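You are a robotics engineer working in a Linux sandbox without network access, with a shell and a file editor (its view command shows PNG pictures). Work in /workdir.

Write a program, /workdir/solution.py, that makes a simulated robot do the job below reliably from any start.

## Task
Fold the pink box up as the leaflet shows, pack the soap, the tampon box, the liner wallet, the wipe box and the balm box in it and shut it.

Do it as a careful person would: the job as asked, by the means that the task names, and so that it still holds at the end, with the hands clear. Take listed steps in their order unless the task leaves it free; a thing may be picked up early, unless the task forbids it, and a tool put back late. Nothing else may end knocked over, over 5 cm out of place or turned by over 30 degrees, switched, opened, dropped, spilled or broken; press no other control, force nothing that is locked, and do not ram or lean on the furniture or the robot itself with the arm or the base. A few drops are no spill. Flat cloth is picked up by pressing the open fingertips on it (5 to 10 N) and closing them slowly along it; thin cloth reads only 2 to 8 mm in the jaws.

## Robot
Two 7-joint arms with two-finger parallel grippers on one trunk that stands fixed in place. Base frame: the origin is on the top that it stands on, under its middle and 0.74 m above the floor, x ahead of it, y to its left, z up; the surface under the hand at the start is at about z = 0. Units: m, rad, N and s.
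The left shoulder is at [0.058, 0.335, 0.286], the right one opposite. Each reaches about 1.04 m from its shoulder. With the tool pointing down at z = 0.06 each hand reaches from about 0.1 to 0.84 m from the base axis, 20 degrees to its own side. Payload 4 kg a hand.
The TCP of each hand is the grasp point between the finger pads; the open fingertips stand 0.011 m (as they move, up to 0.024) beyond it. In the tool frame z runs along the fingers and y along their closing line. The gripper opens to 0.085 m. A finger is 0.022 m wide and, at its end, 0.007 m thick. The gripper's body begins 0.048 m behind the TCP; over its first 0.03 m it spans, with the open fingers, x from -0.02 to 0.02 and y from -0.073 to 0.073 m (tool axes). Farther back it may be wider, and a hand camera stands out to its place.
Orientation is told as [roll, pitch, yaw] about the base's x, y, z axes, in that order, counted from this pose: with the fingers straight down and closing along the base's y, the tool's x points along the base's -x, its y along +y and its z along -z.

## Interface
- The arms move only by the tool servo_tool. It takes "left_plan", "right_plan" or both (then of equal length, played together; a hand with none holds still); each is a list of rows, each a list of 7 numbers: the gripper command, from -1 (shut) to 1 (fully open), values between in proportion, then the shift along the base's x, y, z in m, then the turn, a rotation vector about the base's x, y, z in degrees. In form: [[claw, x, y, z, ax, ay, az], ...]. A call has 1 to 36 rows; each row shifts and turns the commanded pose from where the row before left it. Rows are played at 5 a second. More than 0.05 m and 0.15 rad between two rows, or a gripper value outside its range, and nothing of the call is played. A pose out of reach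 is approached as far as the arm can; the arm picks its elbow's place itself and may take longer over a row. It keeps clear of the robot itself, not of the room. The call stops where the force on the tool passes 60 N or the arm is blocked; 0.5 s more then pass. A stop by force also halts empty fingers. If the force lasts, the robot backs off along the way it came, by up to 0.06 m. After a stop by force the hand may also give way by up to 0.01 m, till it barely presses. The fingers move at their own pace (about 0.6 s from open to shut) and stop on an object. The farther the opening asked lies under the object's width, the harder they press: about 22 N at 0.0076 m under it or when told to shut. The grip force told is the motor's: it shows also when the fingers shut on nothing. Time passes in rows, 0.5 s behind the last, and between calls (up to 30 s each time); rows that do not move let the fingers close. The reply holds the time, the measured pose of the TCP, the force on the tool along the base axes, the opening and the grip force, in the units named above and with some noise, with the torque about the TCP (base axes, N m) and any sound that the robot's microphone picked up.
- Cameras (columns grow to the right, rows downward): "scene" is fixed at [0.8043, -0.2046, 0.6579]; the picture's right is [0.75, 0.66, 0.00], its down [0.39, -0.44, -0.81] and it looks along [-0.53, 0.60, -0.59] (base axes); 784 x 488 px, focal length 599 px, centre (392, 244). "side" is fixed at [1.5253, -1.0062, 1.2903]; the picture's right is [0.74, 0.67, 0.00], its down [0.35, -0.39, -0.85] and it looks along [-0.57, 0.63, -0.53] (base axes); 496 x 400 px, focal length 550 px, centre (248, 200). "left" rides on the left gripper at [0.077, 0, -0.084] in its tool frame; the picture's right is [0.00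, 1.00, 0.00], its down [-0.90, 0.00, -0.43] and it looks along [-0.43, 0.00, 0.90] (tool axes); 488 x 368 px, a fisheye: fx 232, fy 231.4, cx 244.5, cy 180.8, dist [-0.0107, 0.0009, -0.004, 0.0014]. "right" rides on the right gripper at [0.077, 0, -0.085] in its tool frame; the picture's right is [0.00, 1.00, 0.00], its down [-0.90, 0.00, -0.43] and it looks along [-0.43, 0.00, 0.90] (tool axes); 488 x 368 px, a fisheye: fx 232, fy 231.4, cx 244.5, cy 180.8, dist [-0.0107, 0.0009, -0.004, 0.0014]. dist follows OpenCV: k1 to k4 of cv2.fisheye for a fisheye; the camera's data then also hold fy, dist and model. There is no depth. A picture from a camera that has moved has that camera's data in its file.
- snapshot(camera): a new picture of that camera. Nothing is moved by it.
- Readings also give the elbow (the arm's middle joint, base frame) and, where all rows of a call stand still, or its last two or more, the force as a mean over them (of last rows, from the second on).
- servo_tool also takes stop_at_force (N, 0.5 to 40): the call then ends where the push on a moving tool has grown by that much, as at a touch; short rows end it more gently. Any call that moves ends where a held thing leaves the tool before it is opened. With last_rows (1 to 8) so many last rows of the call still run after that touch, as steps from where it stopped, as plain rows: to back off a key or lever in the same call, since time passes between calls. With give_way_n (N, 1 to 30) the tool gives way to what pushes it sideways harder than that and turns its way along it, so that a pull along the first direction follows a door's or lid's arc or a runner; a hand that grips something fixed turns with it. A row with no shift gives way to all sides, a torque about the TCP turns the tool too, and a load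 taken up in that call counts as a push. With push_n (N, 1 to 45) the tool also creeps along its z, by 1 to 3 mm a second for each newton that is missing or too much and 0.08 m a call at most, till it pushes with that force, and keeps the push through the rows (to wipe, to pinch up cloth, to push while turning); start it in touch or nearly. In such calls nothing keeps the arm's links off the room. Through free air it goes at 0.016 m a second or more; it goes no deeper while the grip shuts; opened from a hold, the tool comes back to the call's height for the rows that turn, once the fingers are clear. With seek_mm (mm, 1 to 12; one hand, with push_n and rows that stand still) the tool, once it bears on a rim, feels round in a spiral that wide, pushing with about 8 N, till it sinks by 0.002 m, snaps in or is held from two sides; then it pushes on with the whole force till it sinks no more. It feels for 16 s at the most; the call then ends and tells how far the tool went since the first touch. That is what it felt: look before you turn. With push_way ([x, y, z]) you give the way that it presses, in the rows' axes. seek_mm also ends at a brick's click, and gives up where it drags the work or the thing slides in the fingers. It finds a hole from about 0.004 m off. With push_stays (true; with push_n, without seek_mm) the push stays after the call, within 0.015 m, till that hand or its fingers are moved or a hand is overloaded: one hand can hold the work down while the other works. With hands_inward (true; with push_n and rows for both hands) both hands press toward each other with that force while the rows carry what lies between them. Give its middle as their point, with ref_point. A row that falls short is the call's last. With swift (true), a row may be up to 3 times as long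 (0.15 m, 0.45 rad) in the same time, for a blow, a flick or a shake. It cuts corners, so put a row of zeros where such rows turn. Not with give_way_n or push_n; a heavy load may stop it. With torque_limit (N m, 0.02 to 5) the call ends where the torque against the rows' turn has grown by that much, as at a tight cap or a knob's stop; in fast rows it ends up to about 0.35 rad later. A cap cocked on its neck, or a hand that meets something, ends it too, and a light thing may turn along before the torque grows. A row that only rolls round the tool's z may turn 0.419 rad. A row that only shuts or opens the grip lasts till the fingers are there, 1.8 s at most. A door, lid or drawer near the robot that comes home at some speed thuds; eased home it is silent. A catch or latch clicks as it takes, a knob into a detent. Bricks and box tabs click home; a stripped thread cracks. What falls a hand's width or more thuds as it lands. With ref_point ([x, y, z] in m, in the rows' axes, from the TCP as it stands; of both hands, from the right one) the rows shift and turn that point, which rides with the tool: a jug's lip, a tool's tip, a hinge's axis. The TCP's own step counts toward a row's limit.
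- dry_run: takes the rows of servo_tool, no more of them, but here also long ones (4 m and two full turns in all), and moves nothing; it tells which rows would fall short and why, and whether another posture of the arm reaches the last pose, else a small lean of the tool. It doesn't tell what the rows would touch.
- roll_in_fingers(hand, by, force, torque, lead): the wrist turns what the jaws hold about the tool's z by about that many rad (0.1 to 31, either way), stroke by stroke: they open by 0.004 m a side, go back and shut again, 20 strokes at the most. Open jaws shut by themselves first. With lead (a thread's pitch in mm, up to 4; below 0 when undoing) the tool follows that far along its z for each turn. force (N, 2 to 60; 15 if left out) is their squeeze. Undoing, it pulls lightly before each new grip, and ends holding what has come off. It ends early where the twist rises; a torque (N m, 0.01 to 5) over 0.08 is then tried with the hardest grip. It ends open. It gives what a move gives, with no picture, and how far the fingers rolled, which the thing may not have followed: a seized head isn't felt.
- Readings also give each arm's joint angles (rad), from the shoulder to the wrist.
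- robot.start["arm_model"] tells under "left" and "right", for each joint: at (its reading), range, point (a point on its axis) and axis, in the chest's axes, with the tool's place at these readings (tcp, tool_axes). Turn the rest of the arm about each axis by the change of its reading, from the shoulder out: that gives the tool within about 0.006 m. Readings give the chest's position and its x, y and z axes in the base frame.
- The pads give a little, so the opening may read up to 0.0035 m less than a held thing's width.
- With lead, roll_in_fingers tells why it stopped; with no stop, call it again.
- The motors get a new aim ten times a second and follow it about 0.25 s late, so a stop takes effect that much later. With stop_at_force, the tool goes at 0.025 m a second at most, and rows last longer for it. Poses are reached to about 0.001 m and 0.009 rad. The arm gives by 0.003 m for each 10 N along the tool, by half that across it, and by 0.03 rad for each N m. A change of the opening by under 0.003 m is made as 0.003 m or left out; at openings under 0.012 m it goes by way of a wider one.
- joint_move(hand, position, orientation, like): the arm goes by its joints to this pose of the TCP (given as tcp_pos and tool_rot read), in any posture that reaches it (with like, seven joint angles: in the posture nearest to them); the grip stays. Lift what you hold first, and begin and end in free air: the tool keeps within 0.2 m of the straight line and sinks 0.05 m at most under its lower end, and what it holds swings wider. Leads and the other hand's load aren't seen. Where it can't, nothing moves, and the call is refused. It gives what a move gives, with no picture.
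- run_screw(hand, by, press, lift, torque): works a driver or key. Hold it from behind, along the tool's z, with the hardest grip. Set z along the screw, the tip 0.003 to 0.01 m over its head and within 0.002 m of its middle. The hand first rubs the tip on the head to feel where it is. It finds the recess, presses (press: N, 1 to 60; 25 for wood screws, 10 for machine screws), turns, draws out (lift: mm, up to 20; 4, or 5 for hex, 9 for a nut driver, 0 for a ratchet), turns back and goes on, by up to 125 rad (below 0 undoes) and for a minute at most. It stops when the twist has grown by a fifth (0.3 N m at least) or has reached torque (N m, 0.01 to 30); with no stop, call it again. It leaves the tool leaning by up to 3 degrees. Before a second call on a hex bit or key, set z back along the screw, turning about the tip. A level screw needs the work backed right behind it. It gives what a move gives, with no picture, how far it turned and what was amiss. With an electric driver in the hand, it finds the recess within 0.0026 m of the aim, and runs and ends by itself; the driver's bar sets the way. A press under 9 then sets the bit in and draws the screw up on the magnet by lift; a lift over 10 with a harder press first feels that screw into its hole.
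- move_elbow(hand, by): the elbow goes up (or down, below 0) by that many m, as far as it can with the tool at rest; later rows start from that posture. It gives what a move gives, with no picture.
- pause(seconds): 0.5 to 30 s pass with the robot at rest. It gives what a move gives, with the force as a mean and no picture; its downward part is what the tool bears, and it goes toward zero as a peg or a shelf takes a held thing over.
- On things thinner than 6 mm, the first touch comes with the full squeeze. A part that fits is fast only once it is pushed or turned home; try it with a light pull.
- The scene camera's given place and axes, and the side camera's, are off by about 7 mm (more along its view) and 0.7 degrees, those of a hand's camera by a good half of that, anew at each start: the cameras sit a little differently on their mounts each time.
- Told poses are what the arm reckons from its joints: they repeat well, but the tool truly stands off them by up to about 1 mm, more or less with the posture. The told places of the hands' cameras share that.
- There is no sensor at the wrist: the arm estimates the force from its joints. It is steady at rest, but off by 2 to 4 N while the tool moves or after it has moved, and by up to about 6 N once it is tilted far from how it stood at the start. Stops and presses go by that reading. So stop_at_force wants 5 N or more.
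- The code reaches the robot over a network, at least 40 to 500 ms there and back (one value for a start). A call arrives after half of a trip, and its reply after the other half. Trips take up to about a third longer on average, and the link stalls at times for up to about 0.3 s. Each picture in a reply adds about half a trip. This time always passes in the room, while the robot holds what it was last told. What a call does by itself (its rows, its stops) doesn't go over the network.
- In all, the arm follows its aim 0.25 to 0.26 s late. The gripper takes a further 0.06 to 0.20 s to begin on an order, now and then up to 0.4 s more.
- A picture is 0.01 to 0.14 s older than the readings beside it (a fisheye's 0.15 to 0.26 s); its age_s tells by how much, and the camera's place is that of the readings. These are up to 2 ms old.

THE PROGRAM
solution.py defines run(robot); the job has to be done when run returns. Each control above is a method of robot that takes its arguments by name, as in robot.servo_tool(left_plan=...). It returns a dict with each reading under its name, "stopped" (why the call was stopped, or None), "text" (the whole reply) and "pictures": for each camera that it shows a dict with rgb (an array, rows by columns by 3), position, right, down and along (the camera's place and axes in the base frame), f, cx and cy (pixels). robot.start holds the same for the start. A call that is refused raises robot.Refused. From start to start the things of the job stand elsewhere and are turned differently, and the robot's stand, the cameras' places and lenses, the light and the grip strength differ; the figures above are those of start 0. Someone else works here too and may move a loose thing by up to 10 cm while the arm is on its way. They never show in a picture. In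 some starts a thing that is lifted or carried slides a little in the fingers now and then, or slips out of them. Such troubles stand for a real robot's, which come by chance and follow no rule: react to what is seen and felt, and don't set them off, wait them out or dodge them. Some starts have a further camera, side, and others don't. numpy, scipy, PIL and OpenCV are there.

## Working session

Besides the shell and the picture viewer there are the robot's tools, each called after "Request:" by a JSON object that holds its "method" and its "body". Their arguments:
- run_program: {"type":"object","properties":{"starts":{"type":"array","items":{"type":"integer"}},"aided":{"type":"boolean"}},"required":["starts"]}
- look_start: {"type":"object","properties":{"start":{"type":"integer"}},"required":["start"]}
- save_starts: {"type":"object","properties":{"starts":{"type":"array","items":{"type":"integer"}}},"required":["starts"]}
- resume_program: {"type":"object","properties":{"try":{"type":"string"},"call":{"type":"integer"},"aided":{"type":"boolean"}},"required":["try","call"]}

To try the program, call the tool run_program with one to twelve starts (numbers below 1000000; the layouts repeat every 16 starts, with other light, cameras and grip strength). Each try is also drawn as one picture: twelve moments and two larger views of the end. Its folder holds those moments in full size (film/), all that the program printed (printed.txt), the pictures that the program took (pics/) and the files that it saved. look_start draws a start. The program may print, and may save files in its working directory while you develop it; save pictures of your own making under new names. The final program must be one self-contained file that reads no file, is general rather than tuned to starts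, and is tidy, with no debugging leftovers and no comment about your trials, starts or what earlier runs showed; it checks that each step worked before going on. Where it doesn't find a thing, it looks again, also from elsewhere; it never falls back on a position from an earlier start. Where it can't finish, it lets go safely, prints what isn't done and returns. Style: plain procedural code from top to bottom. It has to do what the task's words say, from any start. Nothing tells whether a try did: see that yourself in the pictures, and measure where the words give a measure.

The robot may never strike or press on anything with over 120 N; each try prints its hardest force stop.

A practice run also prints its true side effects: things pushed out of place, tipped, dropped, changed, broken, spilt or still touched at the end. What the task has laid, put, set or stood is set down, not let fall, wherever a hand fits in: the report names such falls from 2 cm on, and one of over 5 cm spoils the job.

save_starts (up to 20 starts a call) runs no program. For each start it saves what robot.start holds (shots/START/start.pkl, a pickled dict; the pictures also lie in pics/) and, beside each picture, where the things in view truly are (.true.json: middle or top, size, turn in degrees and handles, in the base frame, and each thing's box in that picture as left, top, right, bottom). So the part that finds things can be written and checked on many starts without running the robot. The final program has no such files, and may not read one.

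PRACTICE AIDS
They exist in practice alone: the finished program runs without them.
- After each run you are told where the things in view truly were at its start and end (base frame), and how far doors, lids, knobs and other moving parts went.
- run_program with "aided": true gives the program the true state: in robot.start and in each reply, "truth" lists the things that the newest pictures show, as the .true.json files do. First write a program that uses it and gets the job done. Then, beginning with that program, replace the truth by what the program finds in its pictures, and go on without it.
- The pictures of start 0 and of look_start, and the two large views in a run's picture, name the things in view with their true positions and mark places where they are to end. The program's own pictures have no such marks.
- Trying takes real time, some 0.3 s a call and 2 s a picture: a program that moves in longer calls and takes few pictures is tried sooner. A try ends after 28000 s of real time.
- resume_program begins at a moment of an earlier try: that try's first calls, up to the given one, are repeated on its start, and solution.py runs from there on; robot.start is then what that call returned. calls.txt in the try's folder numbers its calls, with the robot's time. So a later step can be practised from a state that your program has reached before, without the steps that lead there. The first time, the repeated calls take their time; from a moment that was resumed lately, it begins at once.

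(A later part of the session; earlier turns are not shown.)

```bash
cd /workdir; ls; wc -l src/*; cat src/a_base.py; cat src/e_main.py; cat dev/build.py; cat dev/dbg.py; cat dev/lg.sh
```

```text
dev
pics
runs
shots
solution.py
src
start0
state.txt
  233 src/a_base.py
  315 src/b_vision.py
  335 src/c_things.py
  432 src/d_carton.py
   43 src/e_main.py
 1358 total
"""Fold the letterbox carton, pack the five things in it and shut it.

Lengths are in mm and angles in degrees.

The box frame has its origin under the middle of the carton's floor, with Y
toward the lid. While the carton is worked on, its lid points at the robot, so
that X points to the robot's left.

A hand's pose is [x, y, z, heading, lean x, lean y, opening] in the base frame:
the place of the fingertips, the direction in which the hand's camera stands
out, the direction and angle by which the wrist leans, and the jaws' opening.

A hand is LEFT (1) or RIGHT (-1). Moves in the box frame are written for the
left hand, and are mirrored for the right one.
"""
import re

import cv2
import numpy as np
from scipy import ndimage
from scipy.spatial.transform import Rotation

LEFT, RIGHT = 1, -1
HANDS = (LEFT, RIGHT)
NAME = {LEFT: "left", RIGHT: "right"}
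TOOL_DOWN = np.diag([-1.0, 1.0, -1.0])
UP = np.array([0, 0, 1.0, 0, 0, 0, 0])
OPEN = 85
HALF_FINGER = 11
OUTWARD, FRONT = 0, -90  # headings in the box frame

# Length, width across the jaws and height, in the order of packing.
SIZE = {"soap": (66, 42, 22), "tampon box": (50, 56, 26),
        "liner wallet": (70, 50, 18), "wipe box": (66, 44, 20),
        "balm box": (66, 22, 22)}

# Hue, leeway of the hue and least saturation, against the grey of the table.
COLOUR = {"box": (0, 20, 0.18), "soap": (-100, 17, 0.22),
          "tampon box": (178, 13, 0.24), "liner wallet": (64, 20, 0.15),
          "wipe box": (144, 19, 0.14), "balm box": (-44, 16, 0.3)}

# What is known and what has been ordered; filled in by wake_up().
state = {}


# ---------------------------------------------------------------- geometry

def sin(angle):
    return np.sin(np.radians(angle))


def cos(angle):
    return np.cos(np.radians(angle))


def wrap(angle, period=360):
    return (angle + period / 2) % period - period / 2


def bearing(vector):
    return np.degrees(np.arctan2(vector[1], vector[0]))


def toward(angle):
    return np.array([cos(angle), sin(angle)])


def rotation(x, y, z):
    """Matrix of a rotation vector."""
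    return cv2.Rodrigues(np.radians([x, y, z]))[0]


def turned(point, angle, about=(0, 0)):
    """A point of a plane, or an array of them, turned about another."""
    return (np.asarray(point) - about) @ rotation(0, 0, angle)[:2, :2].T + about


def frame_yaw():
    """The box frame's yaw; a carton that lies the wrong way round counts as turned."""
    return 90 + wrap(state["box"]["yaw"] - 90, 180)


def place_of(body):
    return np.array([body["x"], body["y"]])


def to_base(point):
    return turned(point, frame_yaw()) + place_of(state["box"])


def to_box(point):
    return turned(point - place_of(state["box"]), -frame_yaw())


# ------------------------------------------------------------------ motion

def tool_axes(heading, lean_x, lean_y):
    return rotation(-lean_y, lean_x, 0) @ rotation(0, 0, heading + 180) @ TOOL_DOWN


def heading_and_lean(axes):
    up = -axes[:, 2]
    lean = toward(bearing(up)) * bearing((up[2], np.hypot(up[0], up[1])))
    return bearing(rotation(lean[1], -lean[0], 0) @ axes[:, 0]), lean


def tip_length(opening):
    """How far the fingertips stand beyond the TCP."""
    return np.sqrt(57.5 ** 2 - (opening / 2 - 5.6) ** 2) - 33.1


def tcp_of(pose):
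    axes = tool_axes(*pose[3:6])
    return pose[:3] - axes[:, 2] * tip_length(pose[6]), axes


def reading(hand, name):
    return np.array(state["reply"][NAME[hand] + "_" + name])


def gap(hand):
    """The measured opening of the jaws."""
    return 1000 * float(reading(hand, "grip_width"))


def adopt_measured(hand, opening):
    """Take the hand's measured pose as the one from which the next rows start."""
    place = 1000 * reading(hand, "tcp_pos")
    axes = Rotation.from_euler("xyz", reading(hand, "tool_rot")).as_matrix() @ TOOL_DOWN
    heading, lean = heading_and_lean(axes)
    wound = (bearing(place - state["shoulder"][hand])
             - hand * np.degrees(reading(hand, "joint angles")[6]))
    state["aim"][hand] = place, axes
    state["pose"][hand] = np.r_[place + axes[:, 2] * tip_length(opening),
                                wound + wrap(heading - wound), lean, opening]


def pose(hand, point, heading=OUTWARD, out=0, back=0, opening=0, edge=0):
    """The pose with the fingertips at a point of the box frame.

    The wrist leans outward by `out` and toward the lid by `back`. With `edge`,
    the point is at the fingers' edge under the camera (1) or the far one (-1).
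    """
    tip = point - edge * HALF_FINGER * tool_axes(heading, out, back)[:, 0]
    yaw = frame_yaw()
    return np.r_[to_base((hand * tip[0], tip[1])), tip[2],
                 yaw - 90 + hand * (heading + 90), turned((hand * out, back), yaw), opening]


def here(hand, z=None, opening=None):
    """The hand's last pose, at another height or with another opening."""
    now = state["pose"][hand].copy()
    now[2] = now[2] if z is None else z
    now[6] = now[6] if opening is None else opening
    return now


def move(hand, path, other=None, speed=220):
    """Queue a pose or a list of poses for a hand, and likewise for the other hand."""
    paths = {h: np.atleast_2d(np.array(here(h) if p is None else p, float))
             for h, p in ((hand, path), (-hand, other))}
    for i in range(max(len(p) for p in paths.values())):
        start = np.array([here(h) for h in HANDS])
        end = np.array([paths[h][min(i, len(paths[h]) - 1)] for h in HANDS])
        step = end - start
        shift = np.linalg.norm(step[:, :3], axis=1)
        turn = abs(step[:, 3]) + np.linalg.norm(step[:, 4:6], axis=1)
        jaws = abs(step[:, 6])
        rows = int(np.ceil(max(1, *(5 * shift / speed), *(turn / 8.4),
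                               *((shift + 0.45 * turn + 0.3 * jaws) / 49),
                               *(jaws / 2 / min(speed / 5, 15))) - 1e-6))
        state["queue"] += [start + step * (k + 1) / rows for k in range(rows)]
        state["pose"] = dict(zip(HANDS, end))


def move_both(path_of, speed=220):
    """Queue a move that the two hands make as mirror images."""
    move(LEFT, path_of(LEFT), path_of(RIGHT), speed)


def rows_for(hand, poses):
    rows = []
    for target in poses:
        (place, axes), (new_place, new_axes) = state["aim"][hand], tcp_of(target)
        state["aim"][hand] = new_place, new_axes
        turn = np.degrees(Rotation.from_matrix(new_axes @ axes.T).as_rotvec())
        claw = np.clip(2 * target[6] / OPEN - 1, -1, 1)
        rows.append(np.r_[claw, (new_place - place) / 1000, turn].tolist())
    return rows


def note(reply):
    state["reply"] = reply
    state["heard"] += str(reply.get("heard") or "")
    return reply


def play(carrying=False):
    """Play the queued moves; False if they were cut short.

    Card that springs off the fingers is told as a lost load, so that stop
    counts only while something is being carried.
    """
    queue, state["queue"] = state["queue"], []
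    while queue:
        plans = {NAME[h] + "_plan": rows_for(h, [row[i] for row in queue[:36]])
                 for i, h in enumerate(HANDS)}
        reply = note(state["robot"].servo_tool(**plans))
        stop = reply["stopped"] or ""
        if not stop and "hand out of reach" not in reply["text"]:
            queue = queue[36:]
            continue
        row = re.search(r"row (\d+)", stop)
        done = max(0, min(int(row.group(1)) - 2 if row else 35, len(queue) - 1))
        end = dict(state["pose"])
        for h, last in zip(HANDS, queue[done]):
            adopt_measured(h, last[6])
        if carrying or "left the tool" not in stop:
            return False
        move(LEFT, *queue[done])
        queue, state["queue"], state["pose"] = state["queue"] + queue[done + 1:], [], end
    return True


def wait(seconds):
    note(state["robot"].pause(seconds=seconds))


def rise(z):
    """Queue a move of both hands straight up to at least that height."""
    move_both(lambda h: here(h, z=max(z, here(h)[2])))


# ----------------------------------------------------------------- the job

STEPS = [("finding the box and the things", find_everything),
         ("clearing the work area", clear_work_area),
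         ("folding the sides", fold_sides),
         ("folding the ears", fold_ears),
         ("folding the front wall", fold_front),
         ("folding the back wall and the flap", fold_back),
         ("folding the wings", fold_wings),
         ("packing the things", pack_things),
         ("shutting the lid", shut_lid)]


def wake_up(robot):
    start = robot.start
    state.clear()
    state.update(robot=robot, reply=start, heard="", queue=[], aim={}, pose={}, shoulder={})
    for hand in HANDS:
        shoulder = np.array(start["arm_model"][NAME[hand]]["point"][1])
        state["shoulder"][hand] = 1000 * (shoulder + start["chest position"])
        adopt_measured(hand, min(OPEN, gap(hand)))


def let_go():
    """Open the fingers where they are, and take the hands up."""
    play()
    move_both(lambda h: [here(h, opening=min(OPEN, gap(h) + 20))] * 3)
    rise(160)
    play()


def run(robot):
    wake_up(robot)
    for number, (_, step) in enumerate(STEPS):
        try:
            step()
        except (RuntimeError, robot.Refused) as trouble:
            let_go()
            print("Stopped: %s." % trouble)
            print("Not done: %s." % ", ".join(title for title, _ in STEPS[number:]))
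            return
    let_go()
    print("The box is folded, packed and shut.")
#!/usr/bin/env python3
# build.py [dbg] [end=N] [from=TRY:STAGE] [extra.py]
import sys,glob,pickle
s=''.join(open(f).read() for f in sorted(glob.glob('/workdir/src/*.py')))
o=dict(a.split('=') for a in sys.argv[1:] if '=' in a)
if len(sys.argv)>1: s+=open('/workdir/dev/dbg.py').read()
if 'end' in o: s+='_END=%s\n'%o['end']
if 'from' in o:
    t,k=o['from'].split(':'); d=glob.glob('/workdir/runs/'+t+'*')[0]; b=open(d+'/stage%s.pkl'%k,'rb').read(); s+='_FROM=%s\n_RES=%r\n'%(k,b); print(d,'call',pickle.loads(b)[0])
for a in sys.argv[1:]:
    if a.endswith('.py'): s+=open(a).read()
compile(s,'s','exec'); open('/workdir/solution.py','w').write(s)


# ======== debug wrapper (dev only)
import pickle as _pk, sys as _sys, time as _time, traceback as _tb
_D={'T':{},'seen':[],'n':0,'last':{}}
def _log(*a):
    with open('log.txt','a') as f: print(*a,file=f)
_AB={'left side':('LS',('side',-1)),'right side':('RS',('side',1)),'left front ear':('LFE',('front ear',-1)),'right front ear':('RFE',('front ear',1)),'left back ear':('LBE',('back ear',-1)),'right back ear':('RBE',('back ear',1)),'front wall':('FW','front wall'),'wall top':('WT','wall top'),'inner wall':('IW','inner wall'),'back wall':('BW','back wall'),'lid':('LID','lid'),'left lid wing':('LW',('wing',-1)),'right lid wing':('RW',('wing',1)),'lid flap':('FL','flap')}
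_SH={k:a for a,k in _AB.values()}
def _truebox():
    b=_D['T']['pink box']; c=np.array(b['centre'])*1000; yaw=b['yaw']; ex=toward(yaw); ey=toward(yaw+90); num=0; den=1e4
    for n in _D['seen']:
        t=_D['T'][n]
        for k in ('centre','pivot'):
            if n[9:] in ['front wall','wall top','inner wall','back wall','lid','lid flap']: d=np.array(t[k][:2])*1000-c[:2]; num+=-(d@ex)*(d@ey); den+=(d@ey)**2
            if n[9:] in ['left side','right side']: d=np.array(t[k][:2])*1000-c[:2]; num+=(d@ex)*(d@ey); den+=(d@ex)**2
    return c,yaw+np.degrees(num/den),b['tilt']
def _boxs(always=False):
    s=''
    if 'pink box' in _D['seen'] and 'box' in state:
        c,yaw,t=_truebox(); d=to_box(c[:2]); dy=wrap(yaw-state['box']['yaw'])
        if always or max(*abs(d),abs(c[2]-1.5),abs(dy)*2,t)>2.5: s+=' box(%.0f %.0f y%.1f%s)'%(*d,dy,' t%.0f'%t if t>1 else '')
    for n,(a,_) in _AB.items():
        if 'pink box '+n in _D['seen']:
            v=_D['T']['pink box '+n]['now']
            if abs(v-_D['last'].get(a,0))>=2: s+=' %s=%.0f'%(a,v); _D['last'][a]=v
    return s
def _who():
    f=_sys._getframe(1); L=[]
    while f: L.append(f.f_code.co_name); f=f.f_back
    return [n for n in L if n[0] not in '_<' and n not in('play','snapshot','picture','servo_tool','pause','locate','find_thing')][0]
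class _Rob:
    def __init__(s,r): s.r=r; s.start=r.start; s.Refused=r.Refused; s._take(r.start)
    def _take(s,r):
        _D['seen']=[]
        for t in r.get('truth') or []: _D['T'][t['name']]=t; _D['seen'].append(t['name'])
        if r.get('heard'): _log('  heard',r['heard'])
        if r.get('stopped'): _log('  STOP',r['stopped'][:110])
        for l in r['text'].split('\n'):
            if 'out of reach' in l: _log('  REACH',l[:20],l[58:170])
        return r
    def snapshot(s,**k): _D['n']+=1; return s._take(s.r.snapshot(**k))
    def pause(s,**k): _D['n']+=1; return s._take(s.r.pause(**k))
    def servo_tool(s,**k):
        _D['n']+=1; r=s._take(s.r.servo_tool(**k)); state['reply']=r; t=''
        if 'box' in state:
            for h in HANDS:
                p=1000*reading(h,'tcp_pos'); R=Rotation.from_euler('xyz',reading(h,'tool_rot')).as_matrix()@TOOL_DOWN; p=p+R[:,2]*tip_length(min(85,gap(h))); f=reading(h,'ft_force')
                if p[2]<70 or np.linalg.norm(f)>8 or r.get('stopped') or 1<gap(h)<12: t+=' %s(%.0f %.0f %.0f|%.0f %.0f %.0f|w%.0f)'%(NAME[h][0].upper(),*to_box(p[:2]),p[2],*turned(f[:2],-frame_yaw()),f[2],gap(h))
        t+=_boxs()
        if t: _log(('[%d|%.0f] %s%s'%(_D['n'],r['time_s'],_who(),t)).replace('-0 ','0 ').replace('-0|','0|'))
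        return r
_locate,_find=locate,find_thing
def locate(view,folds):
    ok=_locate(view,folds); b=state['box']
    _log(('  see %s m%.2f (%.0f %.0f %.1f) '%(ok,b['match'],b['x'],b['y'],b['yaw'])+' '.join('%s~%.0f'%(_SH.get(k,k),b[k]) for k in folds)+_boxs(True)).replace('-0 ','0 ')); return ok
def find_thing(views,name,*a,**k):
    t=_find(views,name,*a,**k); s='  %s %s: '%(_who(),name[:4])
    if t:
        s+='(%.0f %.0f %.0f) h%d m%.2f'%(t['x'],t['y'],t['yaw'],t['size'][2],t['match'])
        if name in _D['T']: u=_D['T'][name]; s+=' err(%.0f %.0f %.0f) z%.0f'%(t['x']-1000*u['centre'][0],t['y']-1000*u['centre'][1],wrap(t['yaw']-u['yaw']-90*(name[0]=='t'),180),1000*u['centre'][2])
    if _who()!='clear_work_area' or t: _log(s.replace('-0 ','0 '))
    return t
def _wrapstep(i,f):
    def _g():
        play(); _log('== %d %s call %d t %.0f cpu %.0f'%(i,f.__name__,_D['n'],state['reply']['time_s'],_time.process_time()))
        _pk.dump((_D['n'],{k:v for k,v in state.items() if k not in('robot','reply')}),open('stage%d.pkl'%i,'wb'))
        if i>=globals().get('_END',99): raise RuntimeError('dev end')
        try: f()
        except Exception as e: _log('FAIL',repr(e) if isinstance(e,RuntimeError) else _tb.format_exc()); raise
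        if i==0: _log('  blank m%.2f'%state['box']['match'],_boxs(True),'grip',reading(1,'grip_force'))
        if i==len(_ALL)-1: _log('DONE')
    return _g
_ALL=[(t,_wrapstep(i,f)) for i,(t,f) in enumerate(STEPS)]
_run,_wake=run,wake_up
def wake_up(robot):
    if '_RES' not in globals(): return _wake(robot)
    _D['n'],st=_pk.loads(_RES); state.update(st,robot=robot); wait(.5)
def run(robot):
    STEPS[:]=_ALL[globals().get('_FROM',0):]; _run(_Rob(robot))
#!/bin/bash
# last n runs' logs
for d in $(ls -d /workdir/runs/*/ | sort -V | tail -${1:-1}); do echo "== $d"; cat $d/log.txt; done
```

```bash
cd /workdir; cat src/b_vision.py
```

```text
# ------------------------------------------------------------------ shapes

def dense(corners, spacing):
    """Points along a polygon's outline, anticlockwise."""
    corners = np.array(corners, float)
    if cv2.contourArea(corners.astype(np.float32), True) < 0:
        corners = corners[::-1]
    return np.vstack([np.linspace(a, b, 1 + int(np.linalg.norm(b - a) / spacing), endpoint=False)
                      for a, b in zip(corners, np.roll(corners, -1, axis=0))])


def carton_panels():
    """For each panel: the one it hangs on, a point and the axis of its crease, its outline."""
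    def whole(*half):
        return list(half) + [(-x, y) for x, y in half[::-1]]

    panels = {
        "floor": (None, (0, 74), (-1, 0), whole((111.5, -74), (111.5, 74))),
        "front wall": ("floor", (0, -74), (-1, 0), whole((113, -74), (113, -119))),
        "wall top": ("front wall", (0, -119), (-1, 0), whole((108.5, -119), (108.5, -126))),
        "inner wall": ("wall top", (0, -126), (-1, 0),
                       whole((108.5, -126), (106.5, -169.5), (78, -169.5), (78, -172.5),
                             (44, -172.5), (44, -169.5))),
        "back wall": (None, (0, 74), (1, 0), whole((113, 74), (113, 119))),
        "lid": ("back wall", (0, 119), (1, 0), whole((107.1, 119), (107.1, 257))),
        "flap": ("lid", (0, 257), (1, 0), whole((104, 257), (98, 278), (90, 294.5))),
    }
    side = np.array([(111.5, -70.8), (156.8, -70.8), (156.8, 70.8), (111.5, 70.8)])
    front_ear = np.array([(114.3, -70.8), (155, -70.8), (155, -108), (145, -129.5),
                          (114.3, -129.5)])
    back_ear = np.array([(114.3, 70.8), (155, 70.8), (155, 101), (145, 122), (114.3, 124)])
    wing = np.array([(107.1, 124), (113, 125), (119, 127.5), (125, 133), (131, 140),
                     (137, 149), (144, 163), (144, 237), (107.1, 252)])
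    for s in HANDS:
        panels["side", s] = ("floor", (111.5 * s, 0), (0, -s), side * (s, 1))
        panels["front ear", s] = (("side", s), (0, -70.8), (-1, 0), front_ear * (s, 1))
        panels["back ear", s] = (("side", s), (0, 70.8), (1, 0), back_ear * (s, 1))
        panels["wing", s] = ("lid", (107.1 * s, 0), (0, -s), wing * (s, 1))
    return {name: (parent, np.r_[point, 0], np.r_[axis, 0],
                   np.pad(dense(outline, 6), ((0, 0), (0, 1))))
            for name, (parent, point, axis, outline) in panels.items()}


PANELS = carton_panels()


def carton_faces(box):
    """Both faces of each panel; `box` holds x, y, yaw and the angles of the creases."""
    frames = {None: (rotation(0, 0, box["yaw"]), np.array([box["x"], box["y"], 1.5]))}
    faces = []
    for name, (parent, point, axis, outline) in PANELS.items():
        turn, shift = frames[parent]
        folded = turn @ rotation(*(axis * box.get(name, 0.0)))
        frames[name] = folded, shift + (turn - folded) @ point
        middle = outline @ folded.T + frames[name][1]
        faces += [middle + 1.5 * folded[:, 2], middle[::-1] - 1.5 * folded[:, 2]]
    return faces


def thing_faces(thing):
    """The six faces of a thing; it holds x, y, yaw, its size as it lies and its bottom's z."""
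    top = np.pad(dense([(-1, -1), (1, -1), (1, 1), (-1, 1)], 0.15), ((0, 0), (0, 1)),
                 constant_values=1)
    cube = [np.roll(face, k, axis=1) for face in (top, -top[::-1]) for k in range(3)]
    turn = rotation(0, 0, thing["yaw"])
    return [((face + (0, 0, 1)) * thing["size"] / 2) @ turn.T
            + (thing["x"], thing["y"], thing["z"]) for face in cube]


def faces_of(body):
    return carton_faces(body) if body["name"] == "box" else thing_faces(body)


# ------------------------------------------------------------------ vision

def camera_frame(view, mount=None):
    """Place and axes of a view's camera, corrected for how it sits on its mount."""
    mount = state["mount"][view["hand"]] if mount is None else mount
    axes = np.column_stack([view["right"], view["down"], view["along"]])
    return 1000 * np.array(view["position"]) + axes @ mount[:3], axes @ rotation(*mount[3:])


def distorted(view, angle):
    return angle * np.polyval(np.r_[np.array(view["dist"])[::-1], 1], np.minimum(angle, 1.4) ** 2)


def project(view, points, mount=None):
    place, axes = camera_frame(view, mount)
    ray = (points - place) @ axes
    radius = np.hypot(ray[:, 0], ray[:, 1]) + 1e-9
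    scale = distorted(view, np.arctan2(radius, ray[:, 2])) / radius
    return ray[:, :2] * scale[:, None] * (view["f"], view["fy"]) + (view["cx"], view["cy"])


def sample(image, pixels, outside=0):
    return ndimage.map_coordinates(image, pixels.T[::-1], cval=outside,
                                   order=int(image.dtype == np.float32))


def table_grid(z, step):
    """Points over all of the table that matters, as an array of rows along x."""
    x, y = np.meshgrid(np.arange(-40, 660, step), np.arange(-440, 840, step))
    return np.dstack([x, y, np.full(x.shape, z)]).astype(float)


def log_colours(view):
    return np.log(cv2.GaussianBlur(view["rgb"].astype(np.float32), (0, 0), 0.7) + 4)


def table_grey(views):
    """The table's colour in a camera: the commonest one that is not pink."""
    points = table_grid(0, 10).reshape(-1, 3)
    points = points[(abs(points[:, 0] - 280) < 160) & (abs(points[:, 1] - 180) < 500)]
    seen = np.vstack([np.column_stack([sample(plane, project(view, points))
                                       for plane in cv2.split(log_colours(view))])
                      for view in views])
    seen = seen[(seen[:, 1] > np.log(55)) & (seen[:, 0] - seen[:, 1] < 0.14)]
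    green = np.median(seen[:, 1])
    return (np.median(seen - seen[:, 1:2], axis=0) + green).astype(np.float32)


def segment(view):
    """Add to a view a mask for each colour, and one of what the hands or glare hide."""
    colours = log_colours(view) - state["grey"][view["hand"]]
    tint = colours[..., 0] - colours[..., 1], colours[..., 2] - colours[..., 1]
    hue, saturation, light = bearing(tint), np.hypot(*tint), colours.max(axis=2)
    view["masks"] = {}
    for name, (middle, leeway, least) in COLOUR.items():
        mask = (abs(wrap(hue - middle)) < leeway) & (saturation > least) & (light > -1)
        if name != "box":
            mask = ndimage.binary_fill_holes(mask)
        mask = cv2.morphologyEx(mask.astype(np.uint8), cv2.MORPH_OPEN, np.ones((3, 3)))
        view["masks"][name] = cv2.morphologyEx(mask, cv2.MORPH_CLOSE, np.ones((5, 5))) > 0
    plain = ~np.any(list(view["masks"].values()), axis=0)
    dark = ndimage.binary_opening(plain & (light < -0.8), np.ones((7, 7)))
    view["glare"] = ndimage.binary_opening(plain & (light > 0.5), np.ones((3, 3)))
    view["hidden"] = ndimage.binary_dilation(dark, iterations=4, border_value=1)
    return view


def snapshot(hand):
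    play()
    reply = state["robot"].snapshot(camera=NAME[hand])
    return dict(reply["pictures"][NAME[hand]], hand=hand)


def picture(hand):
    return segment(snapshot(hand))


def unseen(view, name):
    """Where a view cannot tell whether that body is there."""
    if name == "box":
        covers = np.any([view["masks"][thing] for thing in SIZE], axis=0)
    else:
        covers = view["glare"]
    return view["hidden"] | (cv2.dilate(covers.astype(np.uint8), np.ones((5, 5))) > 0)


def draw(view, faces, zoom=1):
    """The silhouette of the faces, and their outlines in pixels (None if turned away)."""
    pixels = np.split(project(view, np.vstack(faces)), np.cumsum([len(f) for f in faces])[:-1])
    outlines = [p if cv2.contourArea(p.astype(np.float32), True) < 0 else None for p in pixels]
    image = np.zeros(np.multiply(view["rgb"].shape[:2], zoom), np.uint8)
    for outline in outlines:
        if outline is not None:
            cv2.fillPoly(image, [np.round(outline * zoom * 8).astype(np.int32)], 1, shift=3)
    return image, outlines


def overlaps(views, bodies):
    """For each guess at one body, how well its silhouette covers its colour (0 to 1)."""
    name = bodies[0]["name"]
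    shapes = [faces_of(body) for body in bodies]
    both, either = np.zeros(len(bodies)), np.ones(len(bodies))
    for view in views:
        drawn = [draw(view, faces)[0] > 0 for faces in shapes]
        near = cv2.dilate(np.any(drawn, axis=0).astype(np.uint8), np.ones((31, 31))) > 0
        counts = near & ~unseen(view, name)
        mask = view["masks"][name] & counts
        both += [np.count_nonzero(image & mask) for image in drawn]
        either += [np.count_nonzero(image & counts | mask) for image in drawn]
    return both / either


def best_of(views, body, changes):
    """The body with that one of the changes which suits the views best."""
    bodies = [{**body, **change} for change in changes]
    return bodies[int(np.argmax(overlaps(views, bodies)))]


def edge_distance(view, name):
    """Signed distance from the edge of a colour, and its two slopes."""
    mask = view["masks"][name].astype(np.uint8)
    outside, inside = (cv2.distanceTransform(m, cv2.DIST_L2, cv2.DIST_MASK_PRECISE).clip(0, 999)
                       for m in (1 - mask, mask))
    distance = cv2.GaussianBlur(outside - inside + mask - np.float32(0.5), (0, 0), 1)
    return [distance, *np.gradient(distance)[::-1]]


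def match_edges(view, body, field, reach):
    """Pair the points of a body's silhouette with the seen edge.

    Gives their numbers, their outward normals and the pixels where they belong.
    """
    faces = faces_of(body)
    image, outlines = draw(view, faces, zoom=4)
    starts = np.cumsum([0] + [len(face) for face in faces])
    shown = [(start, outline) for start, outline in zip(starts, outlines) if outline is not None]
    numbers = np.concatenate([start + np.arange(len(outline)) for start, outline in shown])
    pixels = np.vstack([outline for _, outline in shown])
    along = np.vstack([np.roll(o, -1, axis=0) - np.roll(o, 1, axis=0) for _, o in shown])
    normals = along[:, ::-1] * (-1, 1) / (np.linalg.norm(along, axis=1)[:, None] + 1e-9)
    distance, *slope = (sample(plane, pixels, 999) for plane in field)
    slope = np.column_stack(slope)
    targets = pixels - distance[:, None] * slope
    blind = unseen(view, body["name"])
    good = (abs(distance) < reach) & (np.sum(slope * normals, axis=1) > 0.75)
    good &= ~sample(blind, pixels, 1) & ~sample(blind, targets, 1)
    for beyond in (0.45, 2, 4):
        good &= sample(image, 4 * (pixels + beyond * normals), 1) == 0
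    return numbers[good], normals[good], targets[good]


def fit(views, body, leeway, calibrate=False):
    """Adjust the entries of a body named in `leeway` till its outline lies on the seen one.

    With `calibrate`, the mounts of the two cameras are adjusted along with it.
    """
    keys = list(leeway)
    spread = np.r_[list(leeway.values()), 0.7, [4, 4, 4, 0.4, 0.4, 0.4] * 2 * calibrate]
    first = np.r_[[body[key] for key in keys], 0.0,
                  np.ravel([state["mount"][h] for h in HANDS if calibrate])]
    fields = [edge_distance(view, body["name"]) for view in views]

    def unpack(values):
        mounts = dict(zip(HANDS, values[-12:].reshape(2, 6))) if calibrate else state["mount"]
        return {**body, **dict(zip(keys, values))}, values[len(keys)], mounts

    def misses(values, pairs):
        guess, halo, mounts = unpack(values)
        points = np.vstack(faces_of(guess))
        return halo + np.concatenate([
            np.sum((project(view, points[numbers], mounts[view["hand"]]) - targets) * normals, 1)
            for view, (numbers, normals, targets) in zip(views, pairs)])

    values = first
    for reach in (24, 24, 16, 12, 8, 6, 4, 3, 3, 3):
        pairs = [match_edges(view, unpack(values)[0], field, reach)
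                 for view, field in zip(views, fields)]
        miss = misses(values, pairs)
        slopes = np.column_stack([(misses(values + 0.01 * step, pairs) - miss) / 0.01
                                  for step in np.diag(spread)])
        weighted = slopes.T / ((reach / 4) ** 2 + miss ** 2)
        values = values - spread * np.linalg.solve(weighted @ slopes + np.eye(len(spread)),
                                                   weighted @ miss + (values - first) / spread)
        state["mount"] = unpack(values)[2]
    body = unpack(values)[0]
    return {**body, "match": overlaps(views, [body])[0]}


def seen_from_above(views, name, grid):
    """For each grid point: 1 where the views show that colour, -1 where they show another."""
    points = grid.reshape(-1, 3)
    votes = np.array([sample(((2 * view["masks"][name] - 1) * ~unseen(view, name)).astype(np.int8),
                             project(view, points)) for view in views])
    mean = votes.sum(axis=0) / np.maximum(1, abs(votes).sum(axis=0))
    return mean.reshape(grid.shape[:2]).astype(np.float32)


def rough_place(views, body, z, yaws):
    """The body put where its footprint best covers its colour, anywhere on the table."""
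    step = 4
    grid = table_grid(z, step)
    evidence = seen_from_above(views, body["name"], grid)
    found = []
    for yaw in yaws:
        faces = faces_of({**body, "x": 0, "y": 0, "yaw": yaw})
        half = int(abs(np.vstack(faces)[:, :2]).max() / step) + 6
        footprint = np.zeros((2 * half + 1, 2 * half + 1), np.float32)
        for face in faces:
            cv2.fillPoly(footprint, [np.round(face[:, :2] / step + half).astype(np.int32)], 1)
        rim = cv2.dilate(footprint, np.ones((11, 11))) - cv2.dilate(footprint, np.ones((5, 5)))
        score = cv2.filter2D(evidence, -1, footprint / footprint.sum() - 0.7 * rim / rim.sum(),
                             borderType=cv2.BORDER_CONSTANT)
        x, y, _ = grid.reshape(-1, 3)[np.argmax(score)]
        found.append({**body, "x": x, "y": y, "yaw": yaw, "match": score.max()})
    return max(found, key=lambda guess: guess["match"])


PLACE = {"x": 20, "y": 20, "yaw": 10}


def find_thing(views, name):
    """Where and how a thing lies, or None if the views do not show it."""
    grid = table_grid(15, 4)
    patches, count = ndimage.label(seen_from_above(views, name, grid) > 0)
    areas = 16 * np.bincount(patches.ravel(), minlength=count + 2)[1:]
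    areas[areas > 14000] = 0
    if areas.max() < 350:
        return None
    x, y, _ = grid[patches == np.argmax(areas) + 1].mean(axis=0)
    on_card = np.all(abs(to_box((x, y))) < (111, 80))
    a, b, c = SIZE[name]
    found = []
    for size in dict.fromkeys([(a, b, c), (a, c, b), (b, c, a)]):
        thing = {"name": name, "x": x, "y": y, "z": 3 * on_card, "size": size}
        thing = best_of(views, thing, [{"yaw": yaw} for yaw in range(0, 180, 10)])
        for turn in (0, 90):
            found.append(fit(views, {**thing, "yaw": thing["yaw"] + turn}, PLACE))
        if max(guess["match"] for guess in found) > 0.88:
            break
    return max(found, key=lambda guess: guess["match"] + 0.04 * (guess["size"] == SIZE[name]))
```

```bash
cd /workdir; cat src/c_things.py
```

```text
# ----------------------------------------------------------------- looking

def survey():
    """Pictures of the whole table from both hands, from three sides."""
    views = []
    rise(130)
    for left, right in (((340, 520, 250, 90), (330, 130, 250, 90)),
                        ((340, 480, 250, 0), (290, 150, 190, 0)),
                        ((340, 370, 190, -90), (330, -50, 250, -90))):
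        move(LEFT, left + (0, 0, OPEN), right + (0, 0, OPEN))
        views += [snapshot(hand) for hand in HANDS]
    return views


def find_everything():
    """Find the flat carton and the things, and calibrate the hands' cameras on the carton."""
    views = [dict(state["robot"].start["pictures"][NAME[hand]], hand=hand) for hand in HANDS]
    for _ in range(3):
        views += survey()
        state["mount"] = {hand: np.zeros(6) for hand in HANDS}
        state["grey"] = {hand: table_grey([view for view in views if view["hand"] == hand])
                         for hand in HANDS}
        views = [segment(view) for view in views]
        blank = rough_place(views, {"name": "box"}, 3, range(-90, 270, 6))
        state["box"] = fit(views, blank, PLACE, calibrate=True)
        state["things"] = {name: find_thing(views, name) for name in SIZE}
        if state["box"]["match"] > 0.85 and all(state["things"].values()):
            return
        views = []
    raise RuntimeError("the flat box and the five things were not all found")


def rest_pose(hand):
    """Beside the box, out of the other hand's way."""
    x, y = place_of(state["box"])
    return np.array([max(x, 350), y + 220 * hand, 150, 90 * hand, 0, 0, here(hand)[6]])


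def locate(view, folds):
    """Update the box's place and the angles of the named creases; False if it is not there."""
    box = fit([view], state["box"], PLACE)
    for name in folds:
        box = best_of([view], box, [{}] + [{name: angle} for angle in range(0, 101, 10)])
    box = fit([view], box, {**PLACE, **dict.fromkeys(folds, 8)})
    if box["match"] > 0.85:
        state["box"] = box
    return box["match"] > 0.85


def look(hand, *folds, y=0):
    """Look at the box from above, and measure the angles of the named creases."""
    for attempt in range(3):
        rise(75)
        move(hand, pose(hand, (-10, y, 165 + 25 * attempt), opening=OPEN), rest_pose(-hand))
        view = picture(hand)
        if locate(view, folds):
            return [state["box"][name] for name in folds]
        views = [segment(view) for view in survey()] if attempt else [view]
        yaws = state["box"]["yaw"] + np.arange(-48, 49, 6)
        state["box"] = rough_place(views, state["box"], 10, yaws)
    raise RuntimeError("the box is not to be seen in the shape that it should have")


# -------------------------------------------------------------- the things

# For each thing, its place in the box and the offset at which it comes down.
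SLOT = {"soap": ((-8, -23), (0, 0)), "tampon box": ((-71, -16), (-5, 0)),
        "liner wallet": ((45, 31), (0, 7)), "wipe box": ((-30, 35), (-3, 7)),
        "balm box": ((63, -23), (5, 0))}

# Places beside the work area, where things are put out of the way.
SIDINGS = {RIGHT: [(365, -325), (410, -250), (315, -250), (315, -325), (410, -325)],
           LEFT: [(370, 480), (370, 400), (370, 570)]}
WORK_HALF_WIDTH = 205


def hand_for(thing):
    return LEFT if thing["y"] > 150 else RIGHT


def footprint(thing):
    corners = dense([(-1, -1), (1, -1), (1, 1), (-1, 1)], 0.25) * thing["size"][:2] / 2
    return turned(corners, thing["yaw"]) + place_of(thing)


def clearance(points, name):
    """The least distance of the points from the other things and from the box's walls."""
    blocks = [(place_of(thing), thing["yaw"], thing["size"][:2])
              for thing in state["things"].values() if thing["name"] != name]
    if state["box"].get("front wall", 0) > 45:
        walls = [((0, -71), (226, 10))]
        walls += [((111.5 * s, 0), (3, 148)) for s in HANDS]
        walls += [((86 * s, 71), (51, 3)) for s in HANDS]
        blocks += [(to_base(middle), frame_yaw(), size) for middle, size in walls]
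    return min((abs(turned(points - middle, -yaw)) - np.divide(size, 2)).max(axis=1).min()
               for middle, yaw, size in blocks)


def finger_points(grip):
    """Points around the two fingers, seen from above."""
    points = [(x, s * (grip[6] / 2 + y)) for x in (-11, 0, 11) for y in (0, 5, 10, 15)
              for s in HANDS]
    return turned(points, grip[3]) + grip[:2]


def in_reach(hand, target):
    shoulder = state["shoulder"][hand]
    wrist = target[:3] - 330 * tool_axes(*target[3:6])[:, 2] - shoulder
    return 258 < np.linalg.norm(wrist) < 700 and abs(target[3] - bearing(wrist)) < 150


def grip_pose(place, thing, heading, lean, opening):
    """Jaws around a thing at that place, with the wrist leaning along the heading."""
    z = thing["z"] + max(thing["size"][2] - 14, 3 + HALF_FINGER * sin(abs(lean)))
    return np.r_[place, z, heading, lean * toward(heading), opening]


def choose_grip(hand, thing):
    """The best heading and lean to take a thing with, and its width across the jaws."""
    grips = []
    for quarter in range(4):
        heading = wrap(thing["yaw"] + 90 * quarter)
        width = thing["size"][1 - quarter % 2]
        for lean in range(-33, 34, 3):
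            grip = grip_pose(place_of(thing), thing, heading, lean, min(OPEN, width + 16))
            if in_reach(hand, grip):
                cramped = max(0, 3 - clearance(finger_points(grip), thing["name"]))
                cost = abs(lean) + 22 * (quarter % 2) + 10 * cramped + abs(heading) / 20
                grips.append((cost, heading, lean, width))
    if not grips:
        raise RuntimeError("the %s is out of reach" % thing["name"])
    return min(grips)[1:]


def travel(hand, target, other=None):
    """Queue a straight move that is bent outward where it would pass close to the shoulder."""
    path = np.linspace(here(hand), target, 5)
    shoulder = state["shoulder"][hand][:2]
    radius = np.linalg.norm(path[:, :2] - shoulder, axis=1)
    least = np.minimum(np.linspace(radius[0], radius[-1], 5), 275)
    path[:, :2] = shoulder + (path[:, :2] - shoulder) * np.maximum(1, least / radius)[:, None]
    move(hand, path[1:] if np.any(least > radius + 1) else target, other)


def search(name):
    """Look all over the table for a thing that is not where it was."""
    views = [segment(view) for view in survey()]
    thing = find_thing(views, name)
    if not thing:
        raise RuntimeError("the %s was not found" % name)
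    state["things"][name] = thing
    move_both(rest_pose)


def approach(name):
    """Hover over a thing till it is seen to lie where it was expected; gives hand and grip."""
    for _ in range(6):
        thing = state["things"][name]
        hand = hand_for(thing)
        heading, lean, _ = choose_grip(hand, thing)
        hover = grip_pose(place_of(thing), thing, heading, lean, OPEN)
        hover[:3] -= 85 * tool_axes(*hover[3:6])[:, 2]
        rise(90)
        if np.linalg.norm(here(-hand)[:2] - hover[:2]) < 300:
            move(-hand, [370, thing["y"] - 320 * hand, 150, -90 * hand, 0, 0, OPEN])
        travel(hand, hover)
        views = [picture(hand)]
        seen = find_thing(views, name)
        if not seen or seen["match"] < 0.85:
            move(hand, hover + np.r_[-50 * toward(heading), 70, 0, 0, 0, 0])
            seen = find_thing(views + [picture(hand)], name)
        if not seen or seen["match"] < 0.5:
            search(name)
            continue
        state["things"][name] = seen
        grip = choose_grip(hand, seen)
        if np.linalg.norm(place_of(seen) - place_of(thing)) < 12 and abs(grip[0] - heading) < 15:
            return hand, grip
    raise RuntimeError("the %s could not be made out" % name)


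def holds(hand, width):
    return abs(gap(hand) - width + 1) < 4.5


def pick_up(hand, name, heading, lean, width):
    """Take a thing and lift it just over the others; False if it is not in the jaws."""
    thing = state["things"][name]
    around = grip_pose(place_of(thing), thing, heading, lean, min(OPEN, width + 16))
    move(hand, around + 55 * UP)
    move(hand, around, speed=90)
    if play():
        move(hand, [here(hand, opening=width - 10)] * 3)
        play()
        if holds(hand, width):
            move(hand, here(hand) + 33 * UP, speed=120)
            return play(carrying=True) and holds(hand, width)
    move(hand, [here(hand, opening=around[6])] * 3)
    return False


def put_down(hand, width, target, offset=(0, 0)):
    """Lower the held thing beside the target, slide it there and let go."""
    beside = target + np.r_[offset, 0, 0, 0, 0, 0]
    move(hand, [beside + 2 * UP, target], speed=80)
    arrived = play(carrying=True) and holds(hand, width)
    move(hand, [here(hand, opening=width + 5)] * 3)
    move(hand, here(hand, z=90))
    return arrived


def over_walls(hand, target):
    """Queue the carrying of a thing to above the target: low, and higher only at the box."""
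    path = np.linspace(here(hand), target, 13)
    high = np.all(abs(to_box(path[:, :2]) - (0, 90)) < (190, 240), axis=1)
    high &= state["box"].get("front wall", 0) > 45
    path[:, 2] = target[2] + np.where(high, 56, 33)
    steps = np.flatnonzero(high[1:] != high[:-1])
    for index in sorted({0, *steps, *(steps + 1), 12}):
        travel(hand, path[index])


def set_aside(hand, name, heading, lean, width):
    """Move a thing to a free place beside the work area, where it is easy to take."""
    thing = state["things"][name]
    options = []
    for rank, place in enumerate(SIDINGS[hand]):
        yaw = 90 * hand
        for turn in (0, -180 * hand):
            moved = {**thing, "x": place[0], "y": place[1], "z": 0, "yaw": yaw}
            facing = yaw + turn - 90 * hand * (width != thing["size"][1])
            target = grip_pose(place, moved, facing, lean, width + 16)
            if in_reach(hand, target):
                room = clearance(np.vstack([footprint(moved), finger_points(target)]), name)
                options.append((rank + 0.5 * bool(turn) - 10 * min(room, 6), target, moved))
    if not options:
        raise RuntimeError("there is no place for the %s within reach" % name)
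    _, target, moved = min(options, key=lambda option: option[0])
    target[6] = width - 10
    if pick_up(hand, name, heading, lean, width):
        over_walls(hand, target)
        if play(carrying=True) and holds(hand, width) and put_down(hand, width, target):
            state["things"][name] = moved
            return
    recover(hand, name, width)


def recover(hand, name, width):
    """After a carry that went wrong, let go and find out where the thing is."""
    if holds(hand, width):
        move(hand, here(hand, z=state["things"][name]["size"][2] - 10), speed=40)
        play()
        move(hand, [here(hand, opening=width + 8)] * 3)
    move(hand, [here(hand, z=90), here(hand, z=170, opening=OPEN)])
    seen = find_thing([picture(hand)], name)
    if seen and seen["match"] > 0.6:
        state["things"][name] = seen
    else:
        search(name)


def clear_work_area():
    """Put aside the things that lie where the box is to be folded."""
    for _ in range(10):
        in_the_way = [thing for thing in state["things"].values()
                      if abs(footprint(thing)[:, 1]).min() < WORK_HALF_WIDTH]
        if in_the_way:
            name = min(in_the_way, key=lambda thing: thing["y"])["name"]
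            hand, grip = approach(name)
            set_aside(hand, name, *grip)
            continue
        rise(90)
        move(RIGHT, (320, -110, 220, -90, 0, 0, OPEN))
        view = picture(RIGHT)
        for name in SIZE:
            seen = find_thing([view], name)
            if seen and seen["match"] > 0.75:
                state["things"][name] = seen
        if all(abs(footprint(thing)[:, 1]).min() >= WORK_HALF_WIDTH
               for thing in state["things"].values()):
            return
    raise RuntimeError("the work area could not be cleared")


def is_packed(thing):
    """Whether a thing lies flat in its own place in the box."""
    miss = to_box(place_of(thing)) - SLOT[thing["name"]][0]
    return (thing["size"] == SIZE[thing["name"]] and np.all(abs(miss) < 7)
            and abs(to_box(footprint(thing))[:, 0]).max() < 100
            and abs(wrap(thing["yaw"] - frame_yaw(), 180)) < 12)


def pack(name):
    """Put a thing in its place in the box."""
    slot, offset = SLOT[name]
    for _ in range(7):
        hand, (heading, lean, width) = approach(name)
        thing = state["things"][name]
        if is_packed(thing):
            return
        if width != SIZE[name][1] or abs(lean) > 16 or hand != hand_for_slot(name, hand):
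            set_aside(hand, name, heading, lean, width)
            continue
        target = grip_pose(to_base(slot), {**thing, "z": 3}, frame_yaw() - 90 + 90 * hand, lean,
                           width - 10)
        offset_in_base = turned(offset, frame_yaw())
        if pick_up(hand, name, heading, lean, width):
            over_walls(hand, target + np.r_[offset_in_base, 0, 0, 0, 0, 0])
            if (play(carrying=True) and holds(hand, width)
                    and put_down(hand, width, target, offset_in_base)):
                move(hand, pose(hand, (hand * slot[0] - 45, 0, 130), opening=OPEN))
                view = picture(hand)
                locate(view, ())
                state["things"][name] = find_thing([view], name) or thing
                if is_packed(state["things"][name]):
                    return
                continue
        recover(hand, name, width)
    raise RuntimeError("the %s could not be put in its place" % name)


def hand_for_slot(name, hand):
    return hand


def pack_things():
    state["box"].update({"floor": 0, "back wall": 14, "lid": 3})
    look(RIGHT, "back wall", "flap", y=30)
    move(LEFT, (370, 330, 150, 90, 0, 0, OPEN))
    for name in SIZE:
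        pack(name)
        hand = RIGHT if here(RIGHT)[1] > -150 else LEFT
        move(hand, (370, 300 * hand, 110, 90 * hand, 0, 0, OPEN))
```

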